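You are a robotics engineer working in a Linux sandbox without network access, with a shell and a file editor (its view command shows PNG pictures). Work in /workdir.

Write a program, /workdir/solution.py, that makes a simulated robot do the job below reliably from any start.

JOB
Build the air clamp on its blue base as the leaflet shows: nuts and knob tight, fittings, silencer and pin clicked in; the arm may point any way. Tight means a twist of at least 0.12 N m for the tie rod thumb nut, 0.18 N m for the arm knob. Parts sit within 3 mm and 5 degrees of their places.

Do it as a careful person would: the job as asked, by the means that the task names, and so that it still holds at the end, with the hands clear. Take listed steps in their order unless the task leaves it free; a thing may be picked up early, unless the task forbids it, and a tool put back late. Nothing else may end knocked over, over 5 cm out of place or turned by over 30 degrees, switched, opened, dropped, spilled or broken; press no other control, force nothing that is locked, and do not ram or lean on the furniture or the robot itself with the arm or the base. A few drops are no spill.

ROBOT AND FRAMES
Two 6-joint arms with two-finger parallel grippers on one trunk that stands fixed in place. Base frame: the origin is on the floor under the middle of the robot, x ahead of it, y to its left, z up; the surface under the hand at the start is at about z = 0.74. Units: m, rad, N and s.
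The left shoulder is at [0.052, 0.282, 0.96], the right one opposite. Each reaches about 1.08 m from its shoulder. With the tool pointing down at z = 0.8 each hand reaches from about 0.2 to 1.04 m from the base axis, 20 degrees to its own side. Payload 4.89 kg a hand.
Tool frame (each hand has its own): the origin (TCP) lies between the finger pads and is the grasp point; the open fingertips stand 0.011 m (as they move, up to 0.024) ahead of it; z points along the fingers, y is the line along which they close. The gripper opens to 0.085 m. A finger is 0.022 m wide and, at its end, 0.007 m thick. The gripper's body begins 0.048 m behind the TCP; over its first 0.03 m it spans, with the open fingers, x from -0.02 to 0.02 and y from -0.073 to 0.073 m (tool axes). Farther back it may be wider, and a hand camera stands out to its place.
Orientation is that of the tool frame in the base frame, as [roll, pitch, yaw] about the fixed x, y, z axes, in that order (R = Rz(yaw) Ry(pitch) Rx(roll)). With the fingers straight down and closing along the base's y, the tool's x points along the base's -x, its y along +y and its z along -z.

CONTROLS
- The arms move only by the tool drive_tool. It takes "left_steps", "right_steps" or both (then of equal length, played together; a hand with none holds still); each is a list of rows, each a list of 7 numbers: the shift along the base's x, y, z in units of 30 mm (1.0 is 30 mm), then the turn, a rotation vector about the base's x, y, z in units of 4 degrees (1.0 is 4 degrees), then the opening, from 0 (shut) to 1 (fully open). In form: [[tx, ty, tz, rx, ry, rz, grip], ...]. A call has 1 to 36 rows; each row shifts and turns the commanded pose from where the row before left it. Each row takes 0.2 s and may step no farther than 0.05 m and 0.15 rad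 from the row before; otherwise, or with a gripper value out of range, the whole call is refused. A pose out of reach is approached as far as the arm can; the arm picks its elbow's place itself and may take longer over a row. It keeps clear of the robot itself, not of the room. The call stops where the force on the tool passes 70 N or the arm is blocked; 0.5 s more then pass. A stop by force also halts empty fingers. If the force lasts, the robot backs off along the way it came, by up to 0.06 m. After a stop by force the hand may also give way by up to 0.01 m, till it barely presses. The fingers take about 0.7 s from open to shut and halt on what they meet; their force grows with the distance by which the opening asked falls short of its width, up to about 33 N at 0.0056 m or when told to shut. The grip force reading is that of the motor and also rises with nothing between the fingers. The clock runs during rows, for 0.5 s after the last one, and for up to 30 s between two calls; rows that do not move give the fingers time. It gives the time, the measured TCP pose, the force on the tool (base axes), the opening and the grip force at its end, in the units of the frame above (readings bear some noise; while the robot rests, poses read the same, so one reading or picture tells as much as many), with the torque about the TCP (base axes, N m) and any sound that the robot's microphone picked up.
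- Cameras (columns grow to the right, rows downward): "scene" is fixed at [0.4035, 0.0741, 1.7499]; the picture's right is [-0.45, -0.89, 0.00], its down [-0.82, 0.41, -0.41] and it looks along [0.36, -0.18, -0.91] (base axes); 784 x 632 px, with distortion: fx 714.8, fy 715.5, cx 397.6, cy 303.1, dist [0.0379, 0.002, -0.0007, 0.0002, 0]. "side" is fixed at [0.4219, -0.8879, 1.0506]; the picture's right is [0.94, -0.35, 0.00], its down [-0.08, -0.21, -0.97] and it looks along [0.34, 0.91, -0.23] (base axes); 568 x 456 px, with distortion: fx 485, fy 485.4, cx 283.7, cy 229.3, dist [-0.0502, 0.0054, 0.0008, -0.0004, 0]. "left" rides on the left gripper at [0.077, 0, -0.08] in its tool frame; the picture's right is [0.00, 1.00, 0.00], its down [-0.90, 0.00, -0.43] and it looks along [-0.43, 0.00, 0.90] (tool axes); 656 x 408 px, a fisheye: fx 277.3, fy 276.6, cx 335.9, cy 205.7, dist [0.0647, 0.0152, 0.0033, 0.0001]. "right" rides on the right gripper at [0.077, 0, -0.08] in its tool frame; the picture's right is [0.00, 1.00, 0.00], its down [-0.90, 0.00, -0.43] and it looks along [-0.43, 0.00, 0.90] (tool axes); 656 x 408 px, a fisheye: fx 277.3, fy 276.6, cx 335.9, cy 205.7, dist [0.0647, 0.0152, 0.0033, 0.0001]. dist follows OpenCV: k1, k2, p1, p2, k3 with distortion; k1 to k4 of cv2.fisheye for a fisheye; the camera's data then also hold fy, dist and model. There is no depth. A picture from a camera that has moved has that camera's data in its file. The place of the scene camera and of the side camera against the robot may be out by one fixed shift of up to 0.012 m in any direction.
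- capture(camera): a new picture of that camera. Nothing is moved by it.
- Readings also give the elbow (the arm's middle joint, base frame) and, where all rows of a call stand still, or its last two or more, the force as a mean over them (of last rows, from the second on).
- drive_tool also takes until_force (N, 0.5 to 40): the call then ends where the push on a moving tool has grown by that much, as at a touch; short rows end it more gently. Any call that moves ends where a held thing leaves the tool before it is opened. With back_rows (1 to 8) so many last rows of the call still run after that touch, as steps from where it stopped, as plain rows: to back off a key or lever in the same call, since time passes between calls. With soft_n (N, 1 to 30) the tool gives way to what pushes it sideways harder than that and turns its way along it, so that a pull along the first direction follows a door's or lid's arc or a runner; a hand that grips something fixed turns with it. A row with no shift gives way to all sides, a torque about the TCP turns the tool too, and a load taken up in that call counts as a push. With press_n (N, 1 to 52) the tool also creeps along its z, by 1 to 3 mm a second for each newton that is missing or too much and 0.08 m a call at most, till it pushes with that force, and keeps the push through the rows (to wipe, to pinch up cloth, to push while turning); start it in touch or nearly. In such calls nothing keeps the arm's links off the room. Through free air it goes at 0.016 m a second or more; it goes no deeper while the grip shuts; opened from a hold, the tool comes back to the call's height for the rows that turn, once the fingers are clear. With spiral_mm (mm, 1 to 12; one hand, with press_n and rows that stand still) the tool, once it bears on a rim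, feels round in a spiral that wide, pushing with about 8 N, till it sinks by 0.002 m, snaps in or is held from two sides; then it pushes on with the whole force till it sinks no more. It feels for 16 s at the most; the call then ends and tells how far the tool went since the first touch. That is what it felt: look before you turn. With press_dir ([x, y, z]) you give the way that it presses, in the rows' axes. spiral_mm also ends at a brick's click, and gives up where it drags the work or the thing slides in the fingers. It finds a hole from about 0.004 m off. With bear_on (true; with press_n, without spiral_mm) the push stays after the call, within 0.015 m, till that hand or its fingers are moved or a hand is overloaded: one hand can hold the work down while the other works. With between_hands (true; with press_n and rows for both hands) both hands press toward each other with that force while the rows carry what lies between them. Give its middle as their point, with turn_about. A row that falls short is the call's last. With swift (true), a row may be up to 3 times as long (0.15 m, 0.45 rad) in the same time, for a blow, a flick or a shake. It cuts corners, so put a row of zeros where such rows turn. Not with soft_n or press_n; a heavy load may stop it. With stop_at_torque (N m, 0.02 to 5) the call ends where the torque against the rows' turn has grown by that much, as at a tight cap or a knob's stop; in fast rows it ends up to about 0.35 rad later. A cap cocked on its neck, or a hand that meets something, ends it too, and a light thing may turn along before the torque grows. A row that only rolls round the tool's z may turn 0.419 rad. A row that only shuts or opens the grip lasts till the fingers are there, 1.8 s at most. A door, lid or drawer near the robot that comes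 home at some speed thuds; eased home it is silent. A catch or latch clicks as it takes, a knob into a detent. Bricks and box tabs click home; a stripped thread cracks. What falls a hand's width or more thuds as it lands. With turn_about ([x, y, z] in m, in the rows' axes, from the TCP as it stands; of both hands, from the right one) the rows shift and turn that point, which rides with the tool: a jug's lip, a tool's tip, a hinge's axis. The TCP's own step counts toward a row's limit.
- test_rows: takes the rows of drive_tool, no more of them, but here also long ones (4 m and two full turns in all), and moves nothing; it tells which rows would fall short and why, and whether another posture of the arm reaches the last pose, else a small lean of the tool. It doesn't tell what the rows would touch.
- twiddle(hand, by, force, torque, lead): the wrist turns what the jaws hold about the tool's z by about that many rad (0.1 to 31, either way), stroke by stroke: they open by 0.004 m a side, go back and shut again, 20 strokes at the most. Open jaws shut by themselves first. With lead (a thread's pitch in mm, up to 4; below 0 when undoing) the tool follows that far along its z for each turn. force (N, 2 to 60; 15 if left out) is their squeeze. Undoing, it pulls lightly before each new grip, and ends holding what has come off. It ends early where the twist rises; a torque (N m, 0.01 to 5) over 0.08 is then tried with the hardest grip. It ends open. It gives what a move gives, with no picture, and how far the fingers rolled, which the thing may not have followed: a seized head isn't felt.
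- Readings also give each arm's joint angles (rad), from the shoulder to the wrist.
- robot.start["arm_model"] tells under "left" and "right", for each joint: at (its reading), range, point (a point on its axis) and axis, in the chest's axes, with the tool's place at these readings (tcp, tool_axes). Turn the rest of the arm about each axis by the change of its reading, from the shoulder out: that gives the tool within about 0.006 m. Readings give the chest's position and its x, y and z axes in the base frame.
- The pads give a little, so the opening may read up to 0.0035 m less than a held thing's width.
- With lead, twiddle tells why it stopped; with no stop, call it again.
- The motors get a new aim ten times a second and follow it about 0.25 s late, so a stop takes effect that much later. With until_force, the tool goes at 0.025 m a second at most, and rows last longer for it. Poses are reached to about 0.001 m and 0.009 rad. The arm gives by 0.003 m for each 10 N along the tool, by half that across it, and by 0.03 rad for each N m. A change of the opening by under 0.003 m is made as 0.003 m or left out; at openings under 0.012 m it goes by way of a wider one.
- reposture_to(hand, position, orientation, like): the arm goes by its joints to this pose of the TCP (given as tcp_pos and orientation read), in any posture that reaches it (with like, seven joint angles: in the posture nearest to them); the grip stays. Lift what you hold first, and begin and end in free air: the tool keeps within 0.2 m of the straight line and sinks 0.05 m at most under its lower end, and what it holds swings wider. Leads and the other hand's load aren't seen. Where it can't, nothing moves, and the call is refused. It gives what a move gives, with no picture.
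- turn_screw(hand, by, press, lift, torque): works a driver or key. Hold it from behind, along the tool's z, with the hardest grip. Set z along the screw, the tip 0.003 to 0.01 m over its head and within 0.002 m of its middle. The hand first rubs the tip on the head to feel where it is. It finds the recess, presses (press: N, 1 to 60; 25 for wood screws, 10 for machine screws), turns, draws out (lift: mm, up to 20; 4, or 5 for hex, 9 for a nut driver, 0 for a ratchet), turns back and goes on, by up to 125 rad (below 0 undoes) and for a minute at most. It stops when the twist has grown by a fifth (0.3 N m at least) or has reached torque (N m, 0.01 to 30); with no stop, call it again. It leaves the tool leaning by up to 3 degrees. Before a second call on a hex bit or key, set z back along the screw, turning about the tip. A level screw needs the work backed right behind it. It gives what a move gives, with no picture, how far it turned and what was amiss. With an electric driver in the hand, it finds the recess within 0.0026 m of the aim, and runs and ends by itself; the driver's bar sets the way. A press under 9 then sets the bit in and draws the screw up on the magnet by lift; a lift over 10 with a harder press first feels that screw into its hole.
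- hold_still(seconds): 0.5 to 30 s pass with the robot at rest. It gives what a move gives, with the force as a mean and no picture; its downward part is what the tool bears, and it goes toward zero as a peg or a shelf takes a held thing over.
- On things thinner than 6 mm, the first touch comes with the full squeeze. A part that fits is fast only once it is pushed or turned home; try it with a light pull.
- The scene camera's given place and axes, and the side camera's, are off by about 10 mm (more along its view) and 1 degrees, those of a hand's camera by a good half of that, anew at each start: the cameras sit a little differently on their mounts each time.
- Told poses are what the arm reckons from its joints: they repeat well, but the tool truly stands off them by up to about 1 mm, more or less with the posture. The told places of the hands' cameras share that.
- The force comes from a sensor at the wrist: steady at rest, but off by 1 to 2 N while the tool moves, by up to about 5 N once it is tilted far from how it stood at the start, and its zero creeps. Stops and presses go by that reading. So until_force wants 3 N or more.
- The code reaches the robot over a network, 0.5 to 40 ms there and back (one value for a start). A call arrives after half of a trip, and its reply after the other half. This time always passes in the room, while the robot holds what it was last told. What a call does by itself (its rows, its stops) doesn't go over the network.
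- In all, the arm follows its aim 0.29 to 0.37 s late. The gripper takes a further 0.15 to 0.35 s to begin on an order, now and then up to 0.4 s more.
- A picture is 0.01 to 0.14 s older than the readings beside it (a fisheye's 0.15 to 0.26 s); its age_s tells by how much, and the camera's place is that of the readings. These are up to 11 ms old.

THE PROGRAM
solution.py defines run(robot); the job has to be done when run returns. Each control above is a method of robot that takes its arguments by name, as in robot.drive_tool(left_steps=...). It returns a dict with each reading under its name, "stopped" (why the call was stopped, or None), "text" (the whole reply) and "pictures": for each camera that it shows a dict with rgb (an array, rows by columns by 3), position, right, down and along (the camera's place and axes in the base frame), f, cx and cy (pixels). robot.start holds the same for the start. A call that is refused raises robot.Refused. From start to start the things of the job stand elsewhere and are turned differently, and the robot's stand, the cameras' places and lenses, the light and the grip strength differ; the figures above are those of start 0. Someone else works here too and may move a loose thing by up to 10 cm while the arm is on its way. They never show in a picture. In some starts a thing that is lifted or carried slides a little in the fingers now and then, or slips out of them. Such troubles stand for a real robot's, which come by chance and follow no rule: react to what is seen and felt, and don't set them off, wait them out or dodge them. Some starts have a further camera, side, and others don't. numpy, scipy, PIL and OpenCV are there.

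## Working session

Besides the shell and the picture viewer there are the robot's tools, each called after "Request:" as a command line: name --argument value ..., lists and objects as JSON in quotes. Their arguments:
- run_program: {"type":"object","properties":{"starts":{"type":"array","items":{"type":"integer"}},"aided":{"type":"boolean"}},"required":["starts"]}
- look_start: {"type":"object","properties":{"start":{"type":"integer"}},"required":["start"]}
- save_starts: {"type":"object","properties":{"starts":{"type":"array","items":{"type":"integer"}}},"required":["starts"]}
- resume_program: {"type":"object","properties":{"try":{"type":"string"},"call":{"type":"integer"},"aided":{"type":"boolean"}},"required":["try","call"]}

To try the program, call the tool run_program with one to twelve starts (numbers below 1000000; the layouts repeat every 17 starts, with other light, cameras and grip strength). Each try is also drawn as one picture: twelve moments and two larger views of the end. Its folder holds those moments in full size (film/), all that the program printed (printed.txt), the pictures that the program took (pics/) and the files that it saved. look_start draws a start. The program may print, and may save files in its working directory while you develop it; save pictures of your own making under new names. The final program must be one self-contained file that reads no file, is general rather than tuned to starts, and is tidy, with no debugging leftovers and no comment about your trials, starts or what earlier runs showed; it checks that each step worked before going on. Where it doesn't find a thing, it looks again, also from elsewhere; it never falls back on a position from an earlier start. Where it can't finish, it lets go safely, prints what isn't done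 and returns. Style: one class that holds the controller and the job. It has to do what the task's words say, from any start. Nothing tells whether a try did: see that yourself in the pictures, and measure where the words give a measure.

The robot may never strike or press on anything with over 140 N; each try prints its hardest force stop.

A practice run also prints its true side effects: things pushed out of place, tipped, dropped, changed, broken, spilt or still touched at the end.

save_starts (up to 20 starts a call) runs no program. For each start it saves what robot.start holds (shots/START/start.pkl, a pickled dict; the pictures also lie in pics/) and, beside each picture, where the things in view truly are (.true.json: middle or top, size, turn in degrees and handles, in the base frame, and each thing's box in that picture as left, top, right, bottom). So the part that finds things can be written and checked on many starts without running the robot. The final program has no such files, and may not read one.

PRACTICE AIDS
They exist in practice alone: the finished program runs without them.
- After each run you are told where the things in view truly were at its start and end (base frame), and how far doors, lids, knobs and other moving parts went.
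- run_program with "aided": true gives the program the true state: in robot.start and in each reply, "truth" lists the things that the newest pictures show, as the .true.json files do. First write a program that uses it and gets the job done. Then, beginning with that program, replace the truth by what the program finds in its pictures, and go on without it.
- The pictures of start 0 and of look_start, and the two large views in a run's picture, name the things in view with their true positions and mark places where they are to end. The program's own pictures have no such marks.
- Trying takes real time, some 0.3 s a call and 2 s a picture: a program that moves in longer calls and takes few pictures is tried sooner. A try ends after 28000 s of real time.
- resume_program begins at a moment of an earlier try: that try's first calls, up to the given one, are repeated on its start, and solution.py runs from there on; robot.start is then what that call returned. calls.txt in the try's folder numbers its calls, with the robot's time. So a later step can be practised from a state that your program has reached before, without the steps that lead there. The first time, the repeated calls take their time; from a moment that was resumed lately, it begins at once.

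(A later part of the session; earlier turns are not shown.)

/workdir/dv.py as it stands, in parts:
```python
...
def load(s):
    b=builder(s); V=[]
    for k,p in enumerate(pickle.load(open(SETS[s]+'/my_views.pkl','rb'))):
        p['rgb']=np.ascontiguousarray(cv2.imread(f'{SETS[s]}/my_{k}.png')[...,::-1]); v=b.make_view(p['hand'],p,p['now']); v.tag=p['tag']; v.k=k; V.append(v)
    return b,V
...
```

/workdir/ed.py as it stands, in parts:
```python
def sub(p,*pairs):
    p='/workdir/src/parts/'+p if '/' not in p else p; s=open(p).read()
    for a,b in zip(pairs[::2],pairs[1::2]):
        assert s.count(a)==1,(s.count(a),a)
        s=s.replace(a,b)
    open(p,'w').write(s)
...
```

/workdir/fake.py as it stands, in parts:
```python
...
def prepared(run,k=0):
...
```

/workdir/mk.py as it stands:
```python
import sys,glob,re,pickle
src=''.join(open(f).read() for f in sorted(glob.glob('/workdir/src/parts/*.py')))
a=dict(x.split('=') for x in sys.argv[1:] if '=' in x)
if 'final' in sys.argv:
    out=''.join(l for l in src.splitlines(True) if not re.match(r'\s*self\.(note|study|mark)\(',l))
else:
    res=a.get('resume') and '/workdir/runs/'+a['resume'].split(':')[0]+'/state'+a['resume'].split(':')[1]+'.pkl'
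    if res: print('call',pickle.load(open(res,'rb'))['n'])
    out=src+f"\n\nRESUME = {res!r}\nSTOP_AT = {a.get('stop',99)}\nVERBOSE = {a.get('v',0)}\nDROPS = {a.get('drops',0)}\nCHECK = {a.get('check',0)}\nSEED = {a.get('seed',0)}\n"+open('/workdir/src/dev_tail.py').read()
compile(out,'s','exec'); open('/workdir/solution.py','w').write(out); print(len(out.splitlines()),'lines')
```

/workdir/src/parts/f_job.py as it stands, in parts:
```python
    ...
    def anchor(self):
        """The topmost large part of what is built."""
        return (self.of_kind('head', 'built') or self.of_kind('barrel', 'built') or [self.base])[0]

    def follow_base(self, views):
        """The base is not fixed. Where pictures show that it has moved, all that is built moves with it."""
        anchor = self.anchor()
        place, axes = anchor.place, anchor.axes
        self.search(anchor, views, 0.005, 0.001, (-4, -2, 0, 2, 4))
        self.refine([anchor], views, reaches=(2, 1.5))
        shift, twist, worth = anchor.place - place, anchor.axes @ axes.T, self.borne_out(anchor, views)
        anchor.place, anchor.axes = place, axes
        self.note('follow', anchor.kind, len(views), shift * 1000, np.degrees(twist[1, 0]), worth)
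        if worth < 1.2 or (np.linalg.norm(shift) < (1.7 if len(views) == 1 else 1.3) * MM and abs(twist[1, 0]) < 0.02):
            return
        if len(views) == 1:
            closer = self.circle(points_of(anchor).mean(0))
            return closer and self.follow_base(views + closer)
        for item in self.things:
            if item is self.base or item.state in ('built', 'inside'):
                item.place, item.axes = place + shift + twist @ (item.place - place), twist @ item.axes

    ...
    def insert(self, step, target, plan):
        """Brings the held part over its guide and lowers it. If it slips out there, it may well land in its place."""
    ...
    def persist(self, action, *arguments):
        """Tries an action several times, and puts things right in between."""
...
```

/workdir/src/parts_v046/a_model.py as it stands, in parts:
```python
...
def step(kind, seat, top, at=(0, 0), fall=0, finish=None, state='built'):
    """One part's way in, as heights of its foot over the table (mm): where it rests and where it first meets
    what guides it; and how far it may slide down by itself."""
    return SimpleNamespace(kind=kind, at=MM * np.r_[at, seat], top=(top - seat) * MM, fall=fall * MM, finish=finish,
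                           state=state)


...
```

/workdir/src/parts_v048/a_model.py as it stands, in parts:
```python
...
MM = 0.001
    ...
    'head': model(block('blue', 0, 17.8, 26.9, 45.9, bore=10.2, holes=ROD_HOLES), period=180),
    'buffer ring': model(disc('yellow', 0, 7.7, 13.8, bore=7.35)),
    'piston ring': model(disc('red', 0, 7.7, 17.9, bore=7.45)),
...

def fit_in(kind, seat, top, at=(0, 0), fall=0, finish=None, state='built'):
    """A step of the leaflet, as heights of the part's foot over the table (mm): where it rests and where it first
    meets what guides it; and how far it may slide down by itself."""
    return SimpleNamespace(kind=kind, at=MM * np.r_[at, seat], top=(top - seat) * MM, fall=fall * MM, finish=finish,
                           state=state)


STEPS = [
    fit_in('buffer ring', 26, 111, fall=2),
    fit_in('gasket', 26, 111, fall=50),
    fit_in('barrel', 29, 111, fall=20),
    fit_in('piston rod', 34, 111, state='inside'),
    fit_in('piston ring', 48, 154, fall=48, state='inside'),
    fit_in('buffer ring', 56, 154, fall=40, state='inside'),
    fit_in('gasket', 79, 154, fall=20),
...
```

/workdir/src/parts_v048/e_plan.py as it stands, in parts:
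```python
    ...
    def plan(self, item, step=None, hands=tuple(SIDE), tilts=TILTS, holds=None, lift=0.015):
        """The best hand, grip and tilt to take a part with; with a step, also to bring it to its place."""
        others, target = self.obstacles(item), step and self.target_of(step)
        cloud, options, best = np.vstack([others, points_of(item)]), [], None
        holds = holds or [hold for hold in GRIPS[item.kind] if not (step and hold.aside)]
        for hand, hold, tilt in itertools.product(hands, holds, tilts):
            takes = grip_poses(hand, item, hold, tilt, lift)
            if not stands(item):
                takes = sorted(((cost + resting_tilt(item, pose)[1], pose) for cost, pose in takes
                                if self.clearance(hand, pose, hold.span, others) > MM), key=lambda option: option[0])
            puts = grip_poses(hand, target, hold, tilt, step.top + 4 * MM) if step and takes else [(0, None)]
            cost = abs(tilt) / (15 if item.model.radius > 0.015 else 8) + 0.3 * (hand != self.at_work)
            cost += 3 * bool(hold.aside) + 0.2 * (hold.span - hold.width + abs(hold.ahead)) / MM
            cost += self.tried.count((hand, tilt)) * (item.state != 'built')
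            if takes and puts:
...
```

View /workdir/v/a.png

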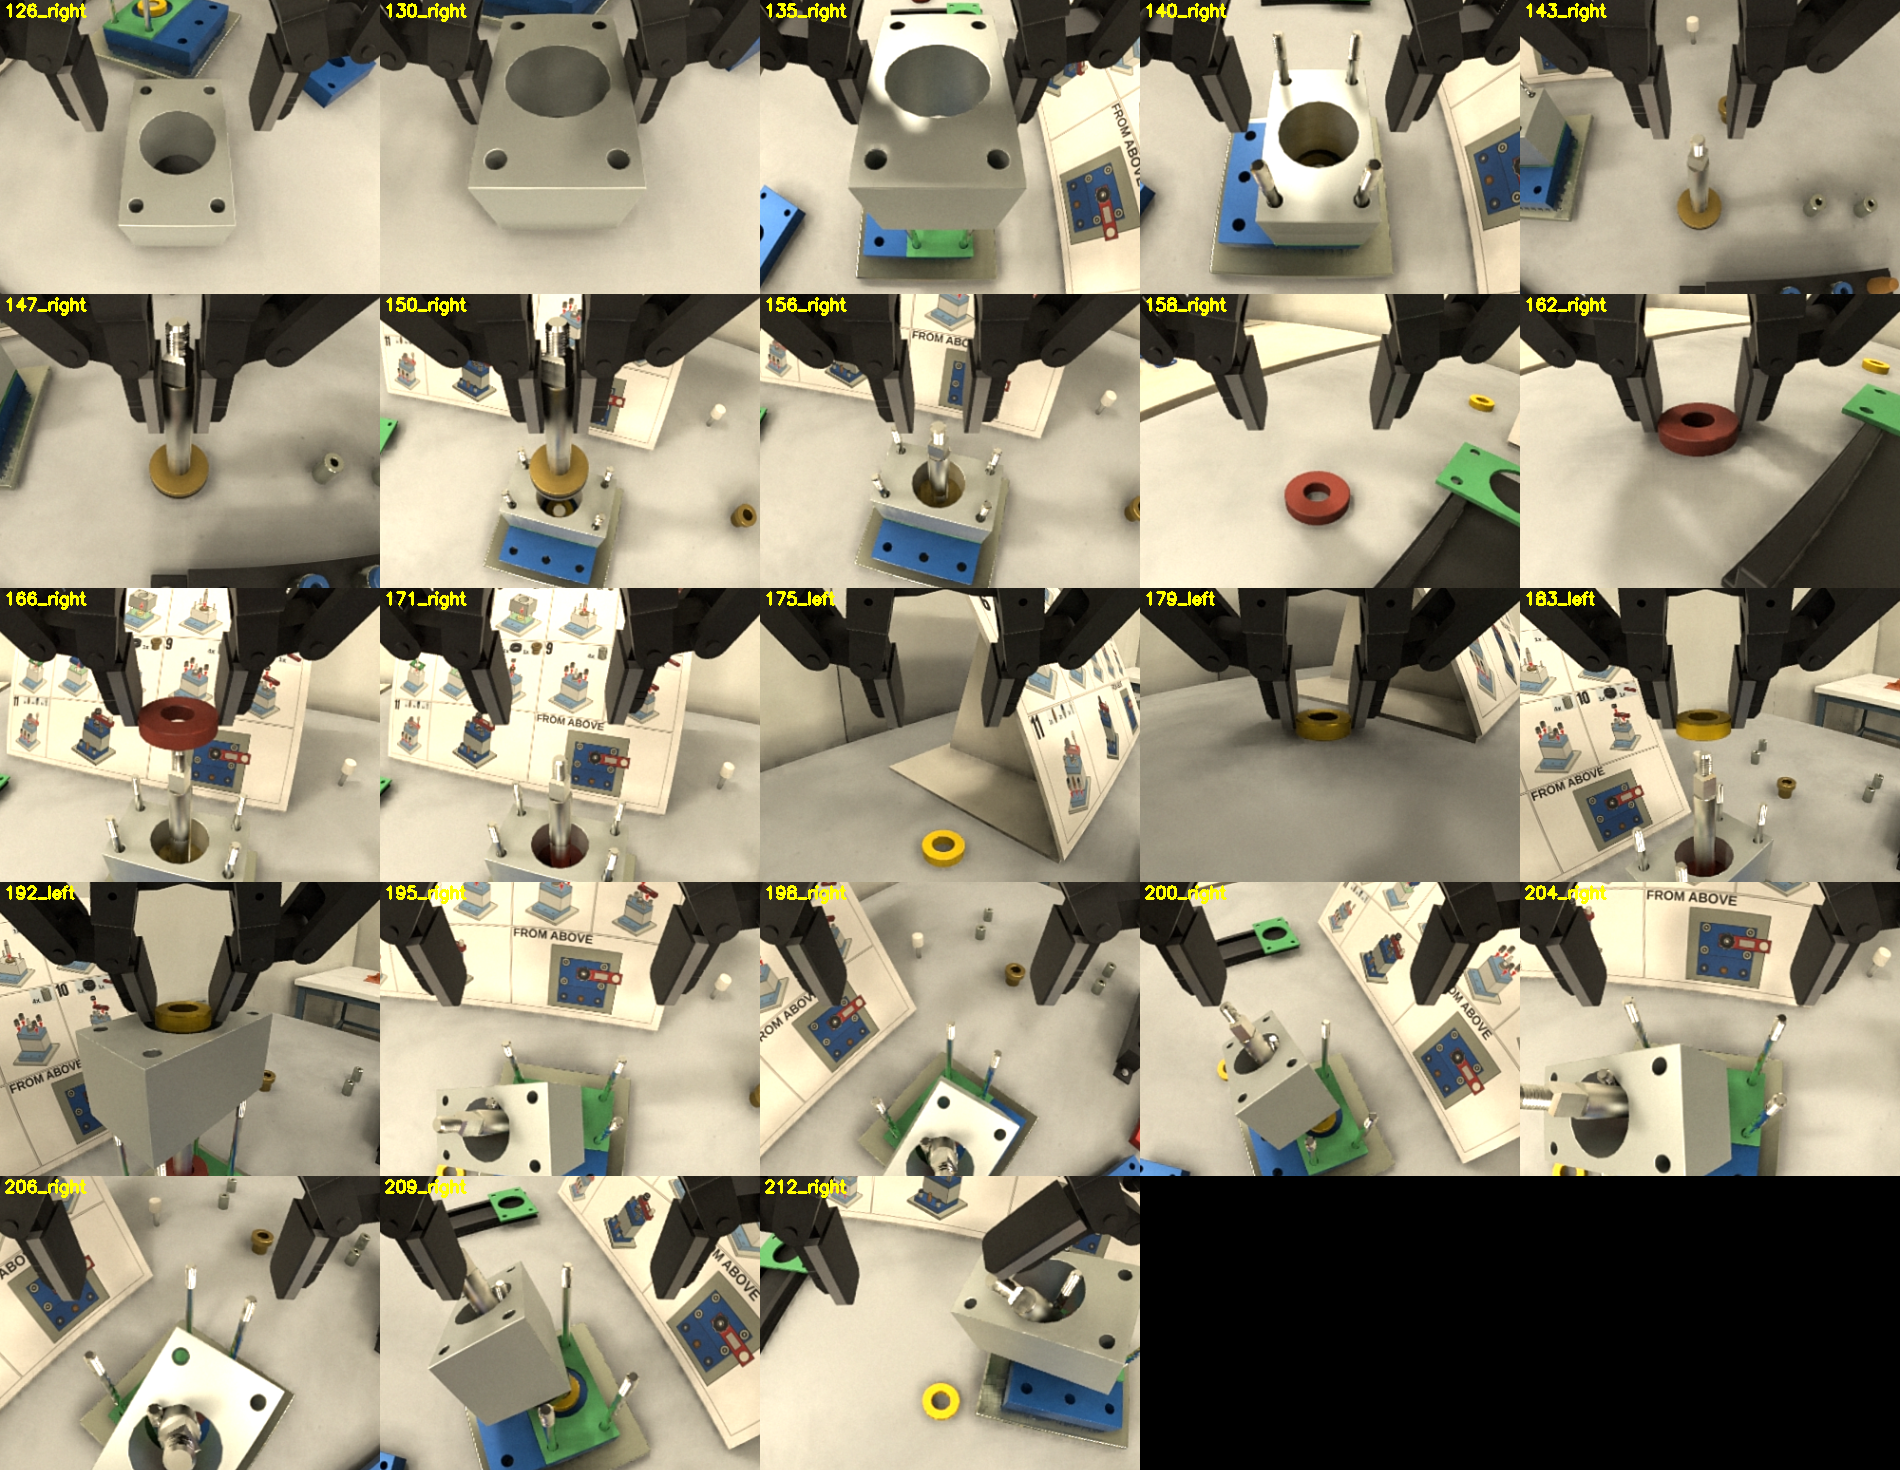

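```bash
cd /workdir; for r in runs/04[0-8]_* runs/03[5-9]_*; do [ -f $r/log.txt ] || continue; o=$(awk '/STEP 5 /{f=1} /STEP 6 /{f=0} f' $r/log.txt | grep "] touch\|] spiral\|] plan buffer\|seated" | sed -e 's/^\[[^]]*\]//; s/  */ /g; s/buffer ring//; s/plan.*put \[[^ ]* [^ ]* [^ ]* [^ ]* /put [/; s/aside.*//' | tr '\n' '|'); echo "$o" | grep -q spiral && echo "$r $o" | cut -c1-330; done; echo; for r in runs/04[0-8]_* runs/03[5-9]_*; do [ -f $r/log.txt ] && grep -q "STEP 6 " $r/log.txt && echo $r; done | wc -l; cat runs/04[0-8]_*/log.txt runs/03[5-9]_*/log.txt | grep "] spiral" | awk '{print $5,$6}' | sed 's/ *\[.*//' | sort | uniq -c; for r in runs/047_* runs/048_*; do awk '/STEP 5 /{f=1} /STEP 6 /{f=0} f' $r/log.txt | grep "] touch" | sed -e 's/^\[[^]]*\]//; s/  */ /g'; done
```

```text
runs/040_start48  put [-29.976 10. ] 37.77 | put [-29.976 14. ] 37.38 | touch  [ 0.267 -0.513 71.797] [-1.2, -0.3, 1.5] 37.38| spiral  [-2.056 -0.098 71.897] [-0.5, -0.4, 4.1]| touch  [-1.641 -0.252 71.897] [-1.2, -0.7, 1.6] 37.38| spiral  [ 0.281 -3.139 22.602] [-1.2, -0.3, 0.7]| seated  2.00 2.45|
runs/041_start57  put [-45.014 38. ] 23.15 | touch  [ 0.445 -0.809 71.9 ] [-0.8, -1.4, 0.8] 23.15| spiral  [ 1.157 -0.006 18.923] [-0.3, -2.2, 2.6]| seated  3.00 1.25|
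runs/041_start61  put [-30.092 5. ] 38.48 | touch  [ 0.431 -0.147 72.19 ] [-0.6, -0.2, 1.5] 38.48| spiral  [-0.369 0.353 24.09 ] [-1.0, -0.5, 1.1]| seated  1.50 3.43|
runs/042_start74  put [-44.976 38. ] 23.15 | touch  [ 0.192 -0.026 71.7 ] [-0.2, 1.4, -0.1] 23.15| spiral  [ 0.325 0.239 20.953] [0.1, 1.2, -0.9]| seated  0.00 3.06|
runs/046_start84  put [14.956 0. ] 39.39 | touch  [ 0.257 -0.078 72.101] [0.5, 0.2, 1.3] 39.39| spiral  [ 2.657 -0.078 25.601] [0.2, 0.0, 1.0]| seated  1.50 3.93|
runs/047_start101  put [14.976 0. ] 39.39 | touch  [ 0.205 0.136 71.7 ] [-0.1, -0.2, 0.7] 39.39| spiral  [ 1.069 -0.524 25.402] [-0.5, 0.3, 0.6]| seated  0.00 3.77|
runs/047_start92  put [-15.072 0. ] 39.39 | touch  [ 0.655 0.3 72.101] [-1.0, -0.1, 0.4] 39.39| spiral  [ 0.395 -0.154 25.2 ] [-0.5, 0.0, 0.2]| seated  -1.50 4.03|
runs/047_start94  put [-15.045 0. ] 39.39 | touch  [ 0.807 0.603 72.098] [0.0, -0.3, 0.9] 39.39| spiral  [ 0.491 -0.469 25.197] [0.1, 0.0, 0.5]| seated  0.00 3.88|
runs/048_start105  put [-15.076 5. ] 38.49 | put [-15.076 0. ] 39.39 | touch  [ 0.286 0.751 72.002] [0.5, 0.3, 0.8] 39.39| spiral  [-0.031 -1.212 24.402] [0.2, 0.8, 0.4]| seated  -1.50 3.81|
runs/048_start106  put [15.007 0. ] 39.39 | touch  [ 0.337 -0.051 71.8 ] [0.0, -0.2, 1.1] 39.39| spiral  [ 0.888 -0.264 25.3 ] [-0.3, 0.2, 0.7]| seated  0.00 3.52|
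runs/048_start110  put [-14.987 0. ] 39.39 | touch  [ 0.434 -0.121 71.799] [0.3, -0.3, 0.5] 39.39| spiral  [ 1.3 -1.445 24.8 ] [0.0, 1.1, 2.7]| seated  0.00 3.51|
runs/048_start111  put [-15.008 0. ] 39.39 | touch  [ 0.559 0.09 72.096] [0.4, 0.5, -0.6] 39.39| spiral  [-0.105 -1.472 25.195] [2.0, 2.0, 1.5]| seated  3.00 2.74|
runs/048_start117  put [-14.974 0. ] 39.39 | touch  [-0.45 0.156 71.801] [-0.5, -0.1, 2.8] 39.39| spiral  [ 0.268 0.479 24.912] [0.4, 0.0, 1.0]| seated  0.00 3.66|
runs/038_start22  put [14.953 26. ] 32.96 | touch  [ 0.446 -0.249 71.792] [0.8, -0.4, 2.3] 32.96| spiral  [ 1.417 0.299 21.3 ] [0.9, -0.5, 1.7]| seated  2.00 2.34|
runs/038_start23  put [-44.998 38. ] 23.15 | touch  [ 0.368 0.01 71.548] [-0.2, -1.3, 1.0] 23.15| spiral  [ 0.114 -0.242 15.648] [-0.2, -0.7, 1.5]| seated  2.00 1.25|
runs/038_start29  put [14.995 0. ] 39.39 | touch  [-0.205 -0.444 72.101] [0.0, 0.0, 0.3] 39.39| spiral  [ 1.895 -0.843 25.301] [-0.1, 0.6, 0.3]| seated  1.00 2.97|

98
      1 arm
     12 barrel
     28 buffer ring
     69 bush
     55 fitting
     60 gasket
     25 head
      9 knob
     55 nut
      4 pin
     15 piston ring
     14 piston rod
     43 silencer
     16 wiper
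 touch buffer ring [-0.347 0.39 38.899] [-0.2, -0.2, 1.2] 39.39
 touch buffer ring [ 0.205 0.136 71.7 ] [-0.1, -0.2, 0.7] 39.39
 touch buffer ring [ 0.05 -0.118 39.401] [0.0, 0.4, 0.3] 39.39
 touch buffer ring [ 0.41 0.409 24.1 ] [-1.3, 1.5, 0.2] 23.15
 touch buffer ring [ 0.655 0.3 72.101] [-1.0, -0.1, 0.4] 39.39
 touch buffer ring [-0.494 -0.395 40.201] [0.2, -0.3, 0.2] 39.39
 touch buffer ring [ 0.807 0.603 72.098] [0.0, -0.3, 0.9] 39.39
 touch buffer ring [ 0.3 -0.553 38.809] [-0.2, 0.1, 0.1] 38.48
 touch buffer ring [-0.357 0.686 37.5 ] [-0.2, 0.0, -0.1] 37.40
 touch buffer ring [ 0.195 0.282 39.4 ] [0.5, -1.5, 1.6] 39.39
 touch buffer ring [ 0.416 -0.021 36.401] [-0.2, 0.5, 1.2] 36.26
 touch buffer ring [-0.127 0.18 36.9 ] [0.3, 0.5, -0.3] 37.38
 touch buffer ring [-0.254 -0.055 39.1 ] [0.0, 0.2, 0.2] 39.39
 touch buffer ring [ 0.286 0.751 72.002] [0.5, 0.3, 0.8] 39.39
 touch buffer ring [ 0.337 -0.051 71.8 ] [0.0, -0.2, 1.1] 39.39
 touch buffer ring [ 0.075 -0.908 32.806] [-1.3, -2.1, -1.8] 32.96
 touch buffer ring [-0.167 0.202 24.016] [-0.5, -0.6, -1.4] 23.15
 touch buffer ring [ 0.434 -0.121 71.799] [0.3, -0.3, 0.5] 39.39
 touch buffer ring [ 0.559 0.09 72.096] [0.4, 0.5, -0.6] 39.39
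 touch buffer ring [-0.212 0.31 39.189] [-0.9, -0.2, 0.3] 38.48
 touch buffer ring [-0.062 0.065 36.499] [-0.3, 1.4, -0.6] 37.40
 touch buffer ring [-0.45 0.156 71.801] [-0.5, -0.1, 2.8] 39.39
```

```bash
cd /workdir; python - <<'E'
import cv2,json,numpy as np
ims=[]
for n in ('179_left','183_left','192_left'):
    im=cv2.imread(f'runs/051_start125/pics/{n}.png')[::-1,::-1]; im=np.clip(im*1.4,0,255).astype(np.uint8)[70:330,230:430]
    ims.append(cv2.resize(im,None,fx=3,fy=3,interpolation=cv2.INTER_CUBIC)); print(n,json.load(open(f'runs/051_start125/pics/{n}.json'))['position'])
cv2.imwrite('v/b.png',np.hstack(ims))
E
```

```text
179_left [0.9692, 0.2908, 0.7814]
183_left [0.7803, -0.0751, 0.9464]
192_left [0.7811, -0.0762, 0.9466]
```

```bash
cd /workdir; cat > /tmp/e5.py <<'E'
import sys; sys.path.insert(0,'/workdir')
from ed import *
sub('a_model.py','''def fit_in(kind, seat, top, at=(0, 0), fall=0, finish=None, state='built'):
    """A step of the leaflet, as heights of the part's foot over the table (mm): where it rests and where it first
    meets what guides it; and how far it may slide down by itself."""
    return SimpleNamespace(kind=kind, at=MM * np.r_[at, seat], top=(top - seat) * MM, fall=fall * MM, finish=finish,
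                           state=state)
''','''def fit_in(kind, seat, top, at=(0, 0), fall=0, finish=None, state='built', tilt=90):
    """A step of the leaflet, as heights of the part's foot over the table (mm): where it rests and where it first
    meets what guides it; and how far it may slide down by itself.

    The hand's tilt is limited where a fingertip's corner could wedge in the barrel's bore.
    """
    return SimpleNamespace(kind=kind, at=MM * np.r_[at, seat], top=(top - seat) * MM, fall=fall * MM, finish=finish,
                           state=state, tilt=tilt)
''',"fit_in('buffer ring', 56, 154, fall=40, state='inside'),","fit_in('buffer ring', 56, 154, fall=40, state='inside', tilt=14),")
sub('e_plan.py','''        for hand, hold, tilt in itertools.product(hands, holds, tilts):
''','''        tilts = [tilt for tilt in tilts if not step or abs(tilt) <= step.tilt]
        for hand, hold, tilt in itertools.product(hands, holds, tilts):
''')
E
python /tmp/e5.py
cat > /tmp/q4.py <<'E'
import sys; sys.path.insert(0,'/workdir')
from fake import *
import os
runs=eval(sys.argv[1])
for run in runs:
    if not os.path.exists(f'runs/{run}/state5.pkl'): continue
    b=prepared(run,5); b.tried=[]; b.placed=None; b.done=5; t=time.time()
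    b.note=lambda *w: (w[0] in('TROUBLE','set down') or w[0]=='route' and w[1]<0) and print('  ',*w,flush=True) or (w[0]=='plan' and print('   plan',w[2],w[4],w[6],w[8],w[9]))
    print(run,int(run.split('start')[1])%17); b.persist(b.mount,J.STEPS[5])
E
python /tmp/q4.py "[f'047_start{i}' for i in range(91,103)]" > /tmp/o1 2>&1 & python /tmp/q4.py "[f'048_start{i}' for i in (103,105,106,107,108,111,112,113)]+['041_start57','041_start56','041_start55','041_start53']" > /tmp/o2 2>&1; wait; cat /tmp/o1 /tmp/o2 | cut -c1-170
echo; cat runs/04[0-8]_*/log.txt | grep "] follow" | awk '{k=$5" "($6>1?"multi":"one"); n[k]++; v=$NF; if(!(k in m)||v<m[k])m[k]=v} END{for(k in n)print k,n[k],m[k]}'; grep -h "] follow" runs/04[0-8]_*/log.txt | awk '$NF<1.0' | cut -c1-120 | head -30
```

```text
Traceback (most recent call last):
  File "/tmp/q4.py", line 2, in <module>
    from fake import *
  File "/workdir/fake.py", line 2, in <module>
    from x2 import *
  File "/workdir/x2.py", line 1, in <module>
    from dv import *
  File "/workdir/dv.py", line 9, in <module>
    J.ClampBuilder.note=lambda s,*w: VERB and print(*w)
    ^^^^^^^^^^^^^^
AttributeError: module 'job' has no attribute 'ClampBuilder'
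048_start103 1
   plan [0.743 0.343 0.74 ] left [0.743 0.343 0.765 0.002 0.   ] [  0.864   0.04    0.821 -14.99    0.   ] 39.38916308749685
048_start105 3
   plan [0.98 0.41 0.74] left [ 0.977  0.41   0.765 -0.     5.   ] [  0.862   0.04    0.821 -15.076   5.   ] 38.49082371266557
048_start106 4
   plan [ 0.616 -0.036  0.74 ] right [ 0.616 -0.036  0.765 30.001  0.   ] [ 0.864 -0.06   0.821 15.007  0.   ] 39.38916309602636
048_start107 5
   plan [ 1.002 -0.083  0.74 ] right [ 0.999 -0.083  0.767  0.001 26.   ] None 0
   set down buffer ring [ 0.792 -0.3    0.767 -0.023 26.   ] [0. 0. 1.] 0
   plan [ 0.795 -0.3    0.74 ] right [ 0.795 -0.3    0.765 -0.023  0.   ] [ 0.864 -0.16   0.821 14.977  0.   ] 39.38916308332829
048_start108 6
   plan [1.053 0.206 0.74 ] left [  1.049   0.21    0.767 -44.997  34.   ] None 0
   set down buffer ring [  0.789  -0.023   0.767 -15.013  34.   ] [0. 0. 1.] 0
   plan [ 0.795 -0.025  0.74 ] right [ 0.795 -0.025  0.765 14.987  0.   ] [ 0.864 -0.161  0.821 14.987  0.   ] 39.38916309255469
048_start111 9
   plan [0.782 0.272 0.74 ] left [0.782 0.272 0.765 0.008 0.   ] [  0.864   0.04    0.821 -15.008   0.   ] 39.38916309322449
048_start112 10
   plan [0.663 0.323 0.74 ] left [0.661 0.323 0.765 0.003 5.   ] [  0.862  -0.009   0.821 -30.045   5.   ] 38.483896192215525
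048_start113 11
   plan [0.89  0.064 0.74 ] right [ 0.891  0.064  0.767 -0.002 14.   ] [ 0.864 -0.06   0.823 14.959 14.   ] 37.397804716193946
041_start57 6
   plan [1.053 0.207 0.74 ] left [  1.047   0.213   0.766 -44.999  38.   ] None 0
   set down buffer ring [  0.788  -0.023   0.766 -15.014  38.   ] [0. 0. 1.] 0
   plan [ 0.795 -0.025  0.74 ] right [ 0.795 -0.025  0.765 14.986  0.   ] [ 0.864 -0.16   0.821 14.986  0.   ] 39.389163094402434
041_start55 4
   plan [ 0.615 -0.037  0.74 ] right [ 0.615 -0.037  0.765 29.999  0.   ] [ 0.864 -0.061  0.821 14.949  0.   ] 39.38916309580409

barrel one 333 0.00
base multi 11 2.18
head one 767 1.19
head multi 101 1.90
barrel multi 50 0.68
base one 142 1.16
[249 540s r651] follow barrel 1 [ 0.622  0.472 -0.   ] -2.97 0.27
[188 399s r537] follow barrel 1 [ 2.567 -0.176 -0.   ] 4.12 0.91
[188 390s r515] follow barrel 1 [ 0.448  0.239 -0.   ] -4.65 0.42
[173 403s r539] follow barrel 1 [-1.254 -0.392 -0.   ] -0.27 0.00
[277 607s r758] follow barrel 1 [-0.053 -0.378  0.   ] 2.34 0.00
[243 554s r740] follow barrel 3 [0.51  0.545 0.   ] -0.34 0.93
[197 440s r532] follow barrel 1 [ 0.306 -0.391 -0.   ] -3.45 0.47
[213 488s r663] follow barrel 1 [ 5.131 -0.224 -0.   ] -3.11 0.86
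[234 512s r618] follow barrel 1 [1.901 0.424 0.   ] 3.75 0.61
[169 364s r471] follow barrel 1 [-0.005  0.481 -0.   ] -3.03 0.00
[174 386s r487] follow barrel 4 [-0.111 -0.724 -0.   ] -0.19 0.84
[324 787s r872] follow barrel 3 [-0.27  0.42 -0.  ] 0.27 0.86
[332 804s r885] follow barrel 3 [-0.061  0.5    0.   ] 0.39 0.86
[340 820s r896] follow barrel 3 [-0.101  0.56  -0.   ] 0.14 0.82
[348 837s r908] follow barrel 3 [-0.246  0.603 -0.   ] 0.29 0.89
[356 854s r920] follow barrel 3 [-0.163  0.589 -0.   ] 0.37 0.89
[237 564s r654] follow barrel 4 [ 0.484  0.385 -0.   ] -0.62 0.68
[168 369s r469] follow barrel 1 [ 3.081  0.382 -0.   ] 4.54 0.46
[238 586s r122] follow barrel 3 [-0.145  0.474  0.   ] 0.18 0.96
[258 638s r163] follow barrel 3 [-0.334  0.51  -0.   ] 0.16 0.87
[233 555s r685] follow barrel 1 [ 0.901 -0.531  0.   ] -2.63 0.03
[185 412s r610] follow barrel 1 [ 0.432 -0.031 -0.   ] -2.64 0.17
[193 422s r602] follow barrel 1 [0.854 0.57  0.   ] 2.62 0.97
[198 466s r648] follow barrel 1 [ 3.249 -0.12  -0.   ] -2.77 0.62
[255 620s r798] follow barrel 1 [ 0.942  0.091 -0.   ] -3.31 0.93
[251 655s r978] follow barrel 1 [1.881 5.864 0.   ] 3.80 0.93
[173 384s r464] follow barrel 1 [-0.468  0.69  -0.   ] -4.00 0.00
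[187 425s r488] follow barrel 1 [-0.014  0.876 -0.   ] -3.35 0.23
[178 385s r476] follow barrel 1 [6.842 0.602 0.   ] -4.89 0.59
[166 356s r442] follow barrel 1 [-0.394 -0.578 -0.   ] 0.97 0.00
```

```bash
cd /workdir; cat > /tmp/e6.py <<'E'
import sys; sys.path.insert(0,'/workdir')
from ed import *
sub('f_job.py','''        if worth < 1.2 or (np.linalg.norm(shift)''','''        if worth < 0.3 and len(views) > 2:
            raise RuntimeError(f'the {anchor.kind} has left its place')
        if worth < 1.2 or (np.linalg.norm(shift)''')
E
python /tmp/e6.py; python /tmp/q4.py "[f'047_start{i}' for i in range(91,103)]" 2>&1 | cut -c1-150; python mk.py final; cp -r src/parts src/parts_v049; awk 'length>120' solution.py | wc -l; grep -n "note\|study\|mark(\|_tb\|RESUME\|truth\|open(" solution.py; diff runs/051_start125/solution.py solution.py
```

```text
047_start91 6
   plan [1.054 0.207 0.74 ] left [  1.048   0.212   0.766 -44.998  38.   ] None 0
   set down buffer ring [  0.788  -0.023   0.766 -14.979  38.   ] [0. 0. 1.] 0
   plan [ 0.795 -0.025  0.74 ] right [ 0.795 -0.025  0.765 15.021  0.   ] [ 0.864 -0.16   0.821 15.021  0.   ] 39.389163090041144
047_start92 7
   plan [0.676 0.354 0.74 ] left [ 0.676  0.354  0.765 -0.001  0.   ] [  0.864   0.04    0.821 -15.072   0.   ] 39.38916308645357
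047_start93 8
   plan [0.681 0.335 0.74 ] left [0.681 0.335 0.765 0.003 0.   ] [  0.864   0.04    0.821 -15.032   0.   ] 39.389163087232724
047_start94 9
   plan [0.782 0.272 0.74 ] left [ 0.782  0.272  0.765 -0.     0.   ] [  0.864   0.04    0.821 -15.045   0.   ] 39.389163076074205
047_start95 10
   plan [0.715 0.332 0.74 ] left [ 0.713  0.332  0.765 -0.001  5.   ] [  0.862  -0.01    0.821 -30.061   5.   ] 38.48389618862595
047_start96 11
   plan [0.89  0.063 0.74 ] right [ 0.891  0.063  0.767  0.003 14.   ] [ 0.864 -0.061  0.823 14.909 14.   ] 37.3978046783732
047_start97 12
   plan [ 0.856 -0.261  0.74 ] right [ 0.856 -0.261  0.765 -0.009  0.   ] [ 0.864 -0.11   0.821 14.979  0.   ] 39.38916307682905
047_start98 13
   plan [0.971 0.082 0.74 ] left [  0.971   0.082   0.767 -29.999  18.   ] None 0
   set down buffer ring [  0.795   0.175   0.767 -15.082  18.   ] [0. 0. 1.] 0
   plan [0.795 0.175 0.74 ] left [  0.795   0.175   0.765 -15.082   0.   ] [  0.864   0.039   0.821 -15.082   0.   ] 39.389163088458076
047_start99 14
   plan [0.929 0.134 0.74 ] left [  0.93    0.134   0.767 -14.997  14.   ] [  0.864  -0.061   0.823 -30.008  14.   ] 37.379098201693225
047_start100 15
   plan [0.935 0.277 0.74 ] left [0.935 0.277 0.765 0.003 0.   ] [  0.864   0.04    0.821 -14.992   0.   ] 39.38916309762508
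047_start101 16
   plan [0.773 0.111 0.74 ] right [ 0.773  0.111  0.765 30.007  0.   ] [ 0.864 -0.11   0.821 14.976  0.   ] 39.38916308657414
047_start102 0
   plan [0.63  0.153 0.74 ] right [ 0.63   0.153  0.765 30.004  0.   ] [ 0.864 -0.061  0.821 14.952  0.   ] 39.38916308785534
1841 lines
0
247c247
< def fit_in(kind, seat, top, at=(0, 0), fall=0, finish=None, state='built'):
---
> def fit_in(kind, seat, top, at=(0, 0), fall=0, finish=None, state='built', tilt=90):
249c249,252
<     meets what guides it; and how far it may slide down by itself."""
---
>     meets what guides it; and how far it may slide down by itself.
> 
>     The hand's tilt is limited where a fingertip's corner could wedge in the barrel's bore.
>     """
251c254
<                            state=state)
---
>                            state=state, tilt=tilt)
260c263
<     fit_in('buffer ring', 56, 154, fall=40, state='inside'),
---
>     fit_in('buffer ring', 56, 154, fall=40, state='inside', tilt=14),
1144a1148
>         tilts = [tilt for tilt in tilts if not step or abs(tilt) <= step.tilt]
1341a1346,1347
>         if worth < 0.3 and len(views) > 2:
>             raise RuntimeError(f'the {anchor.kind} has left its place')
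```

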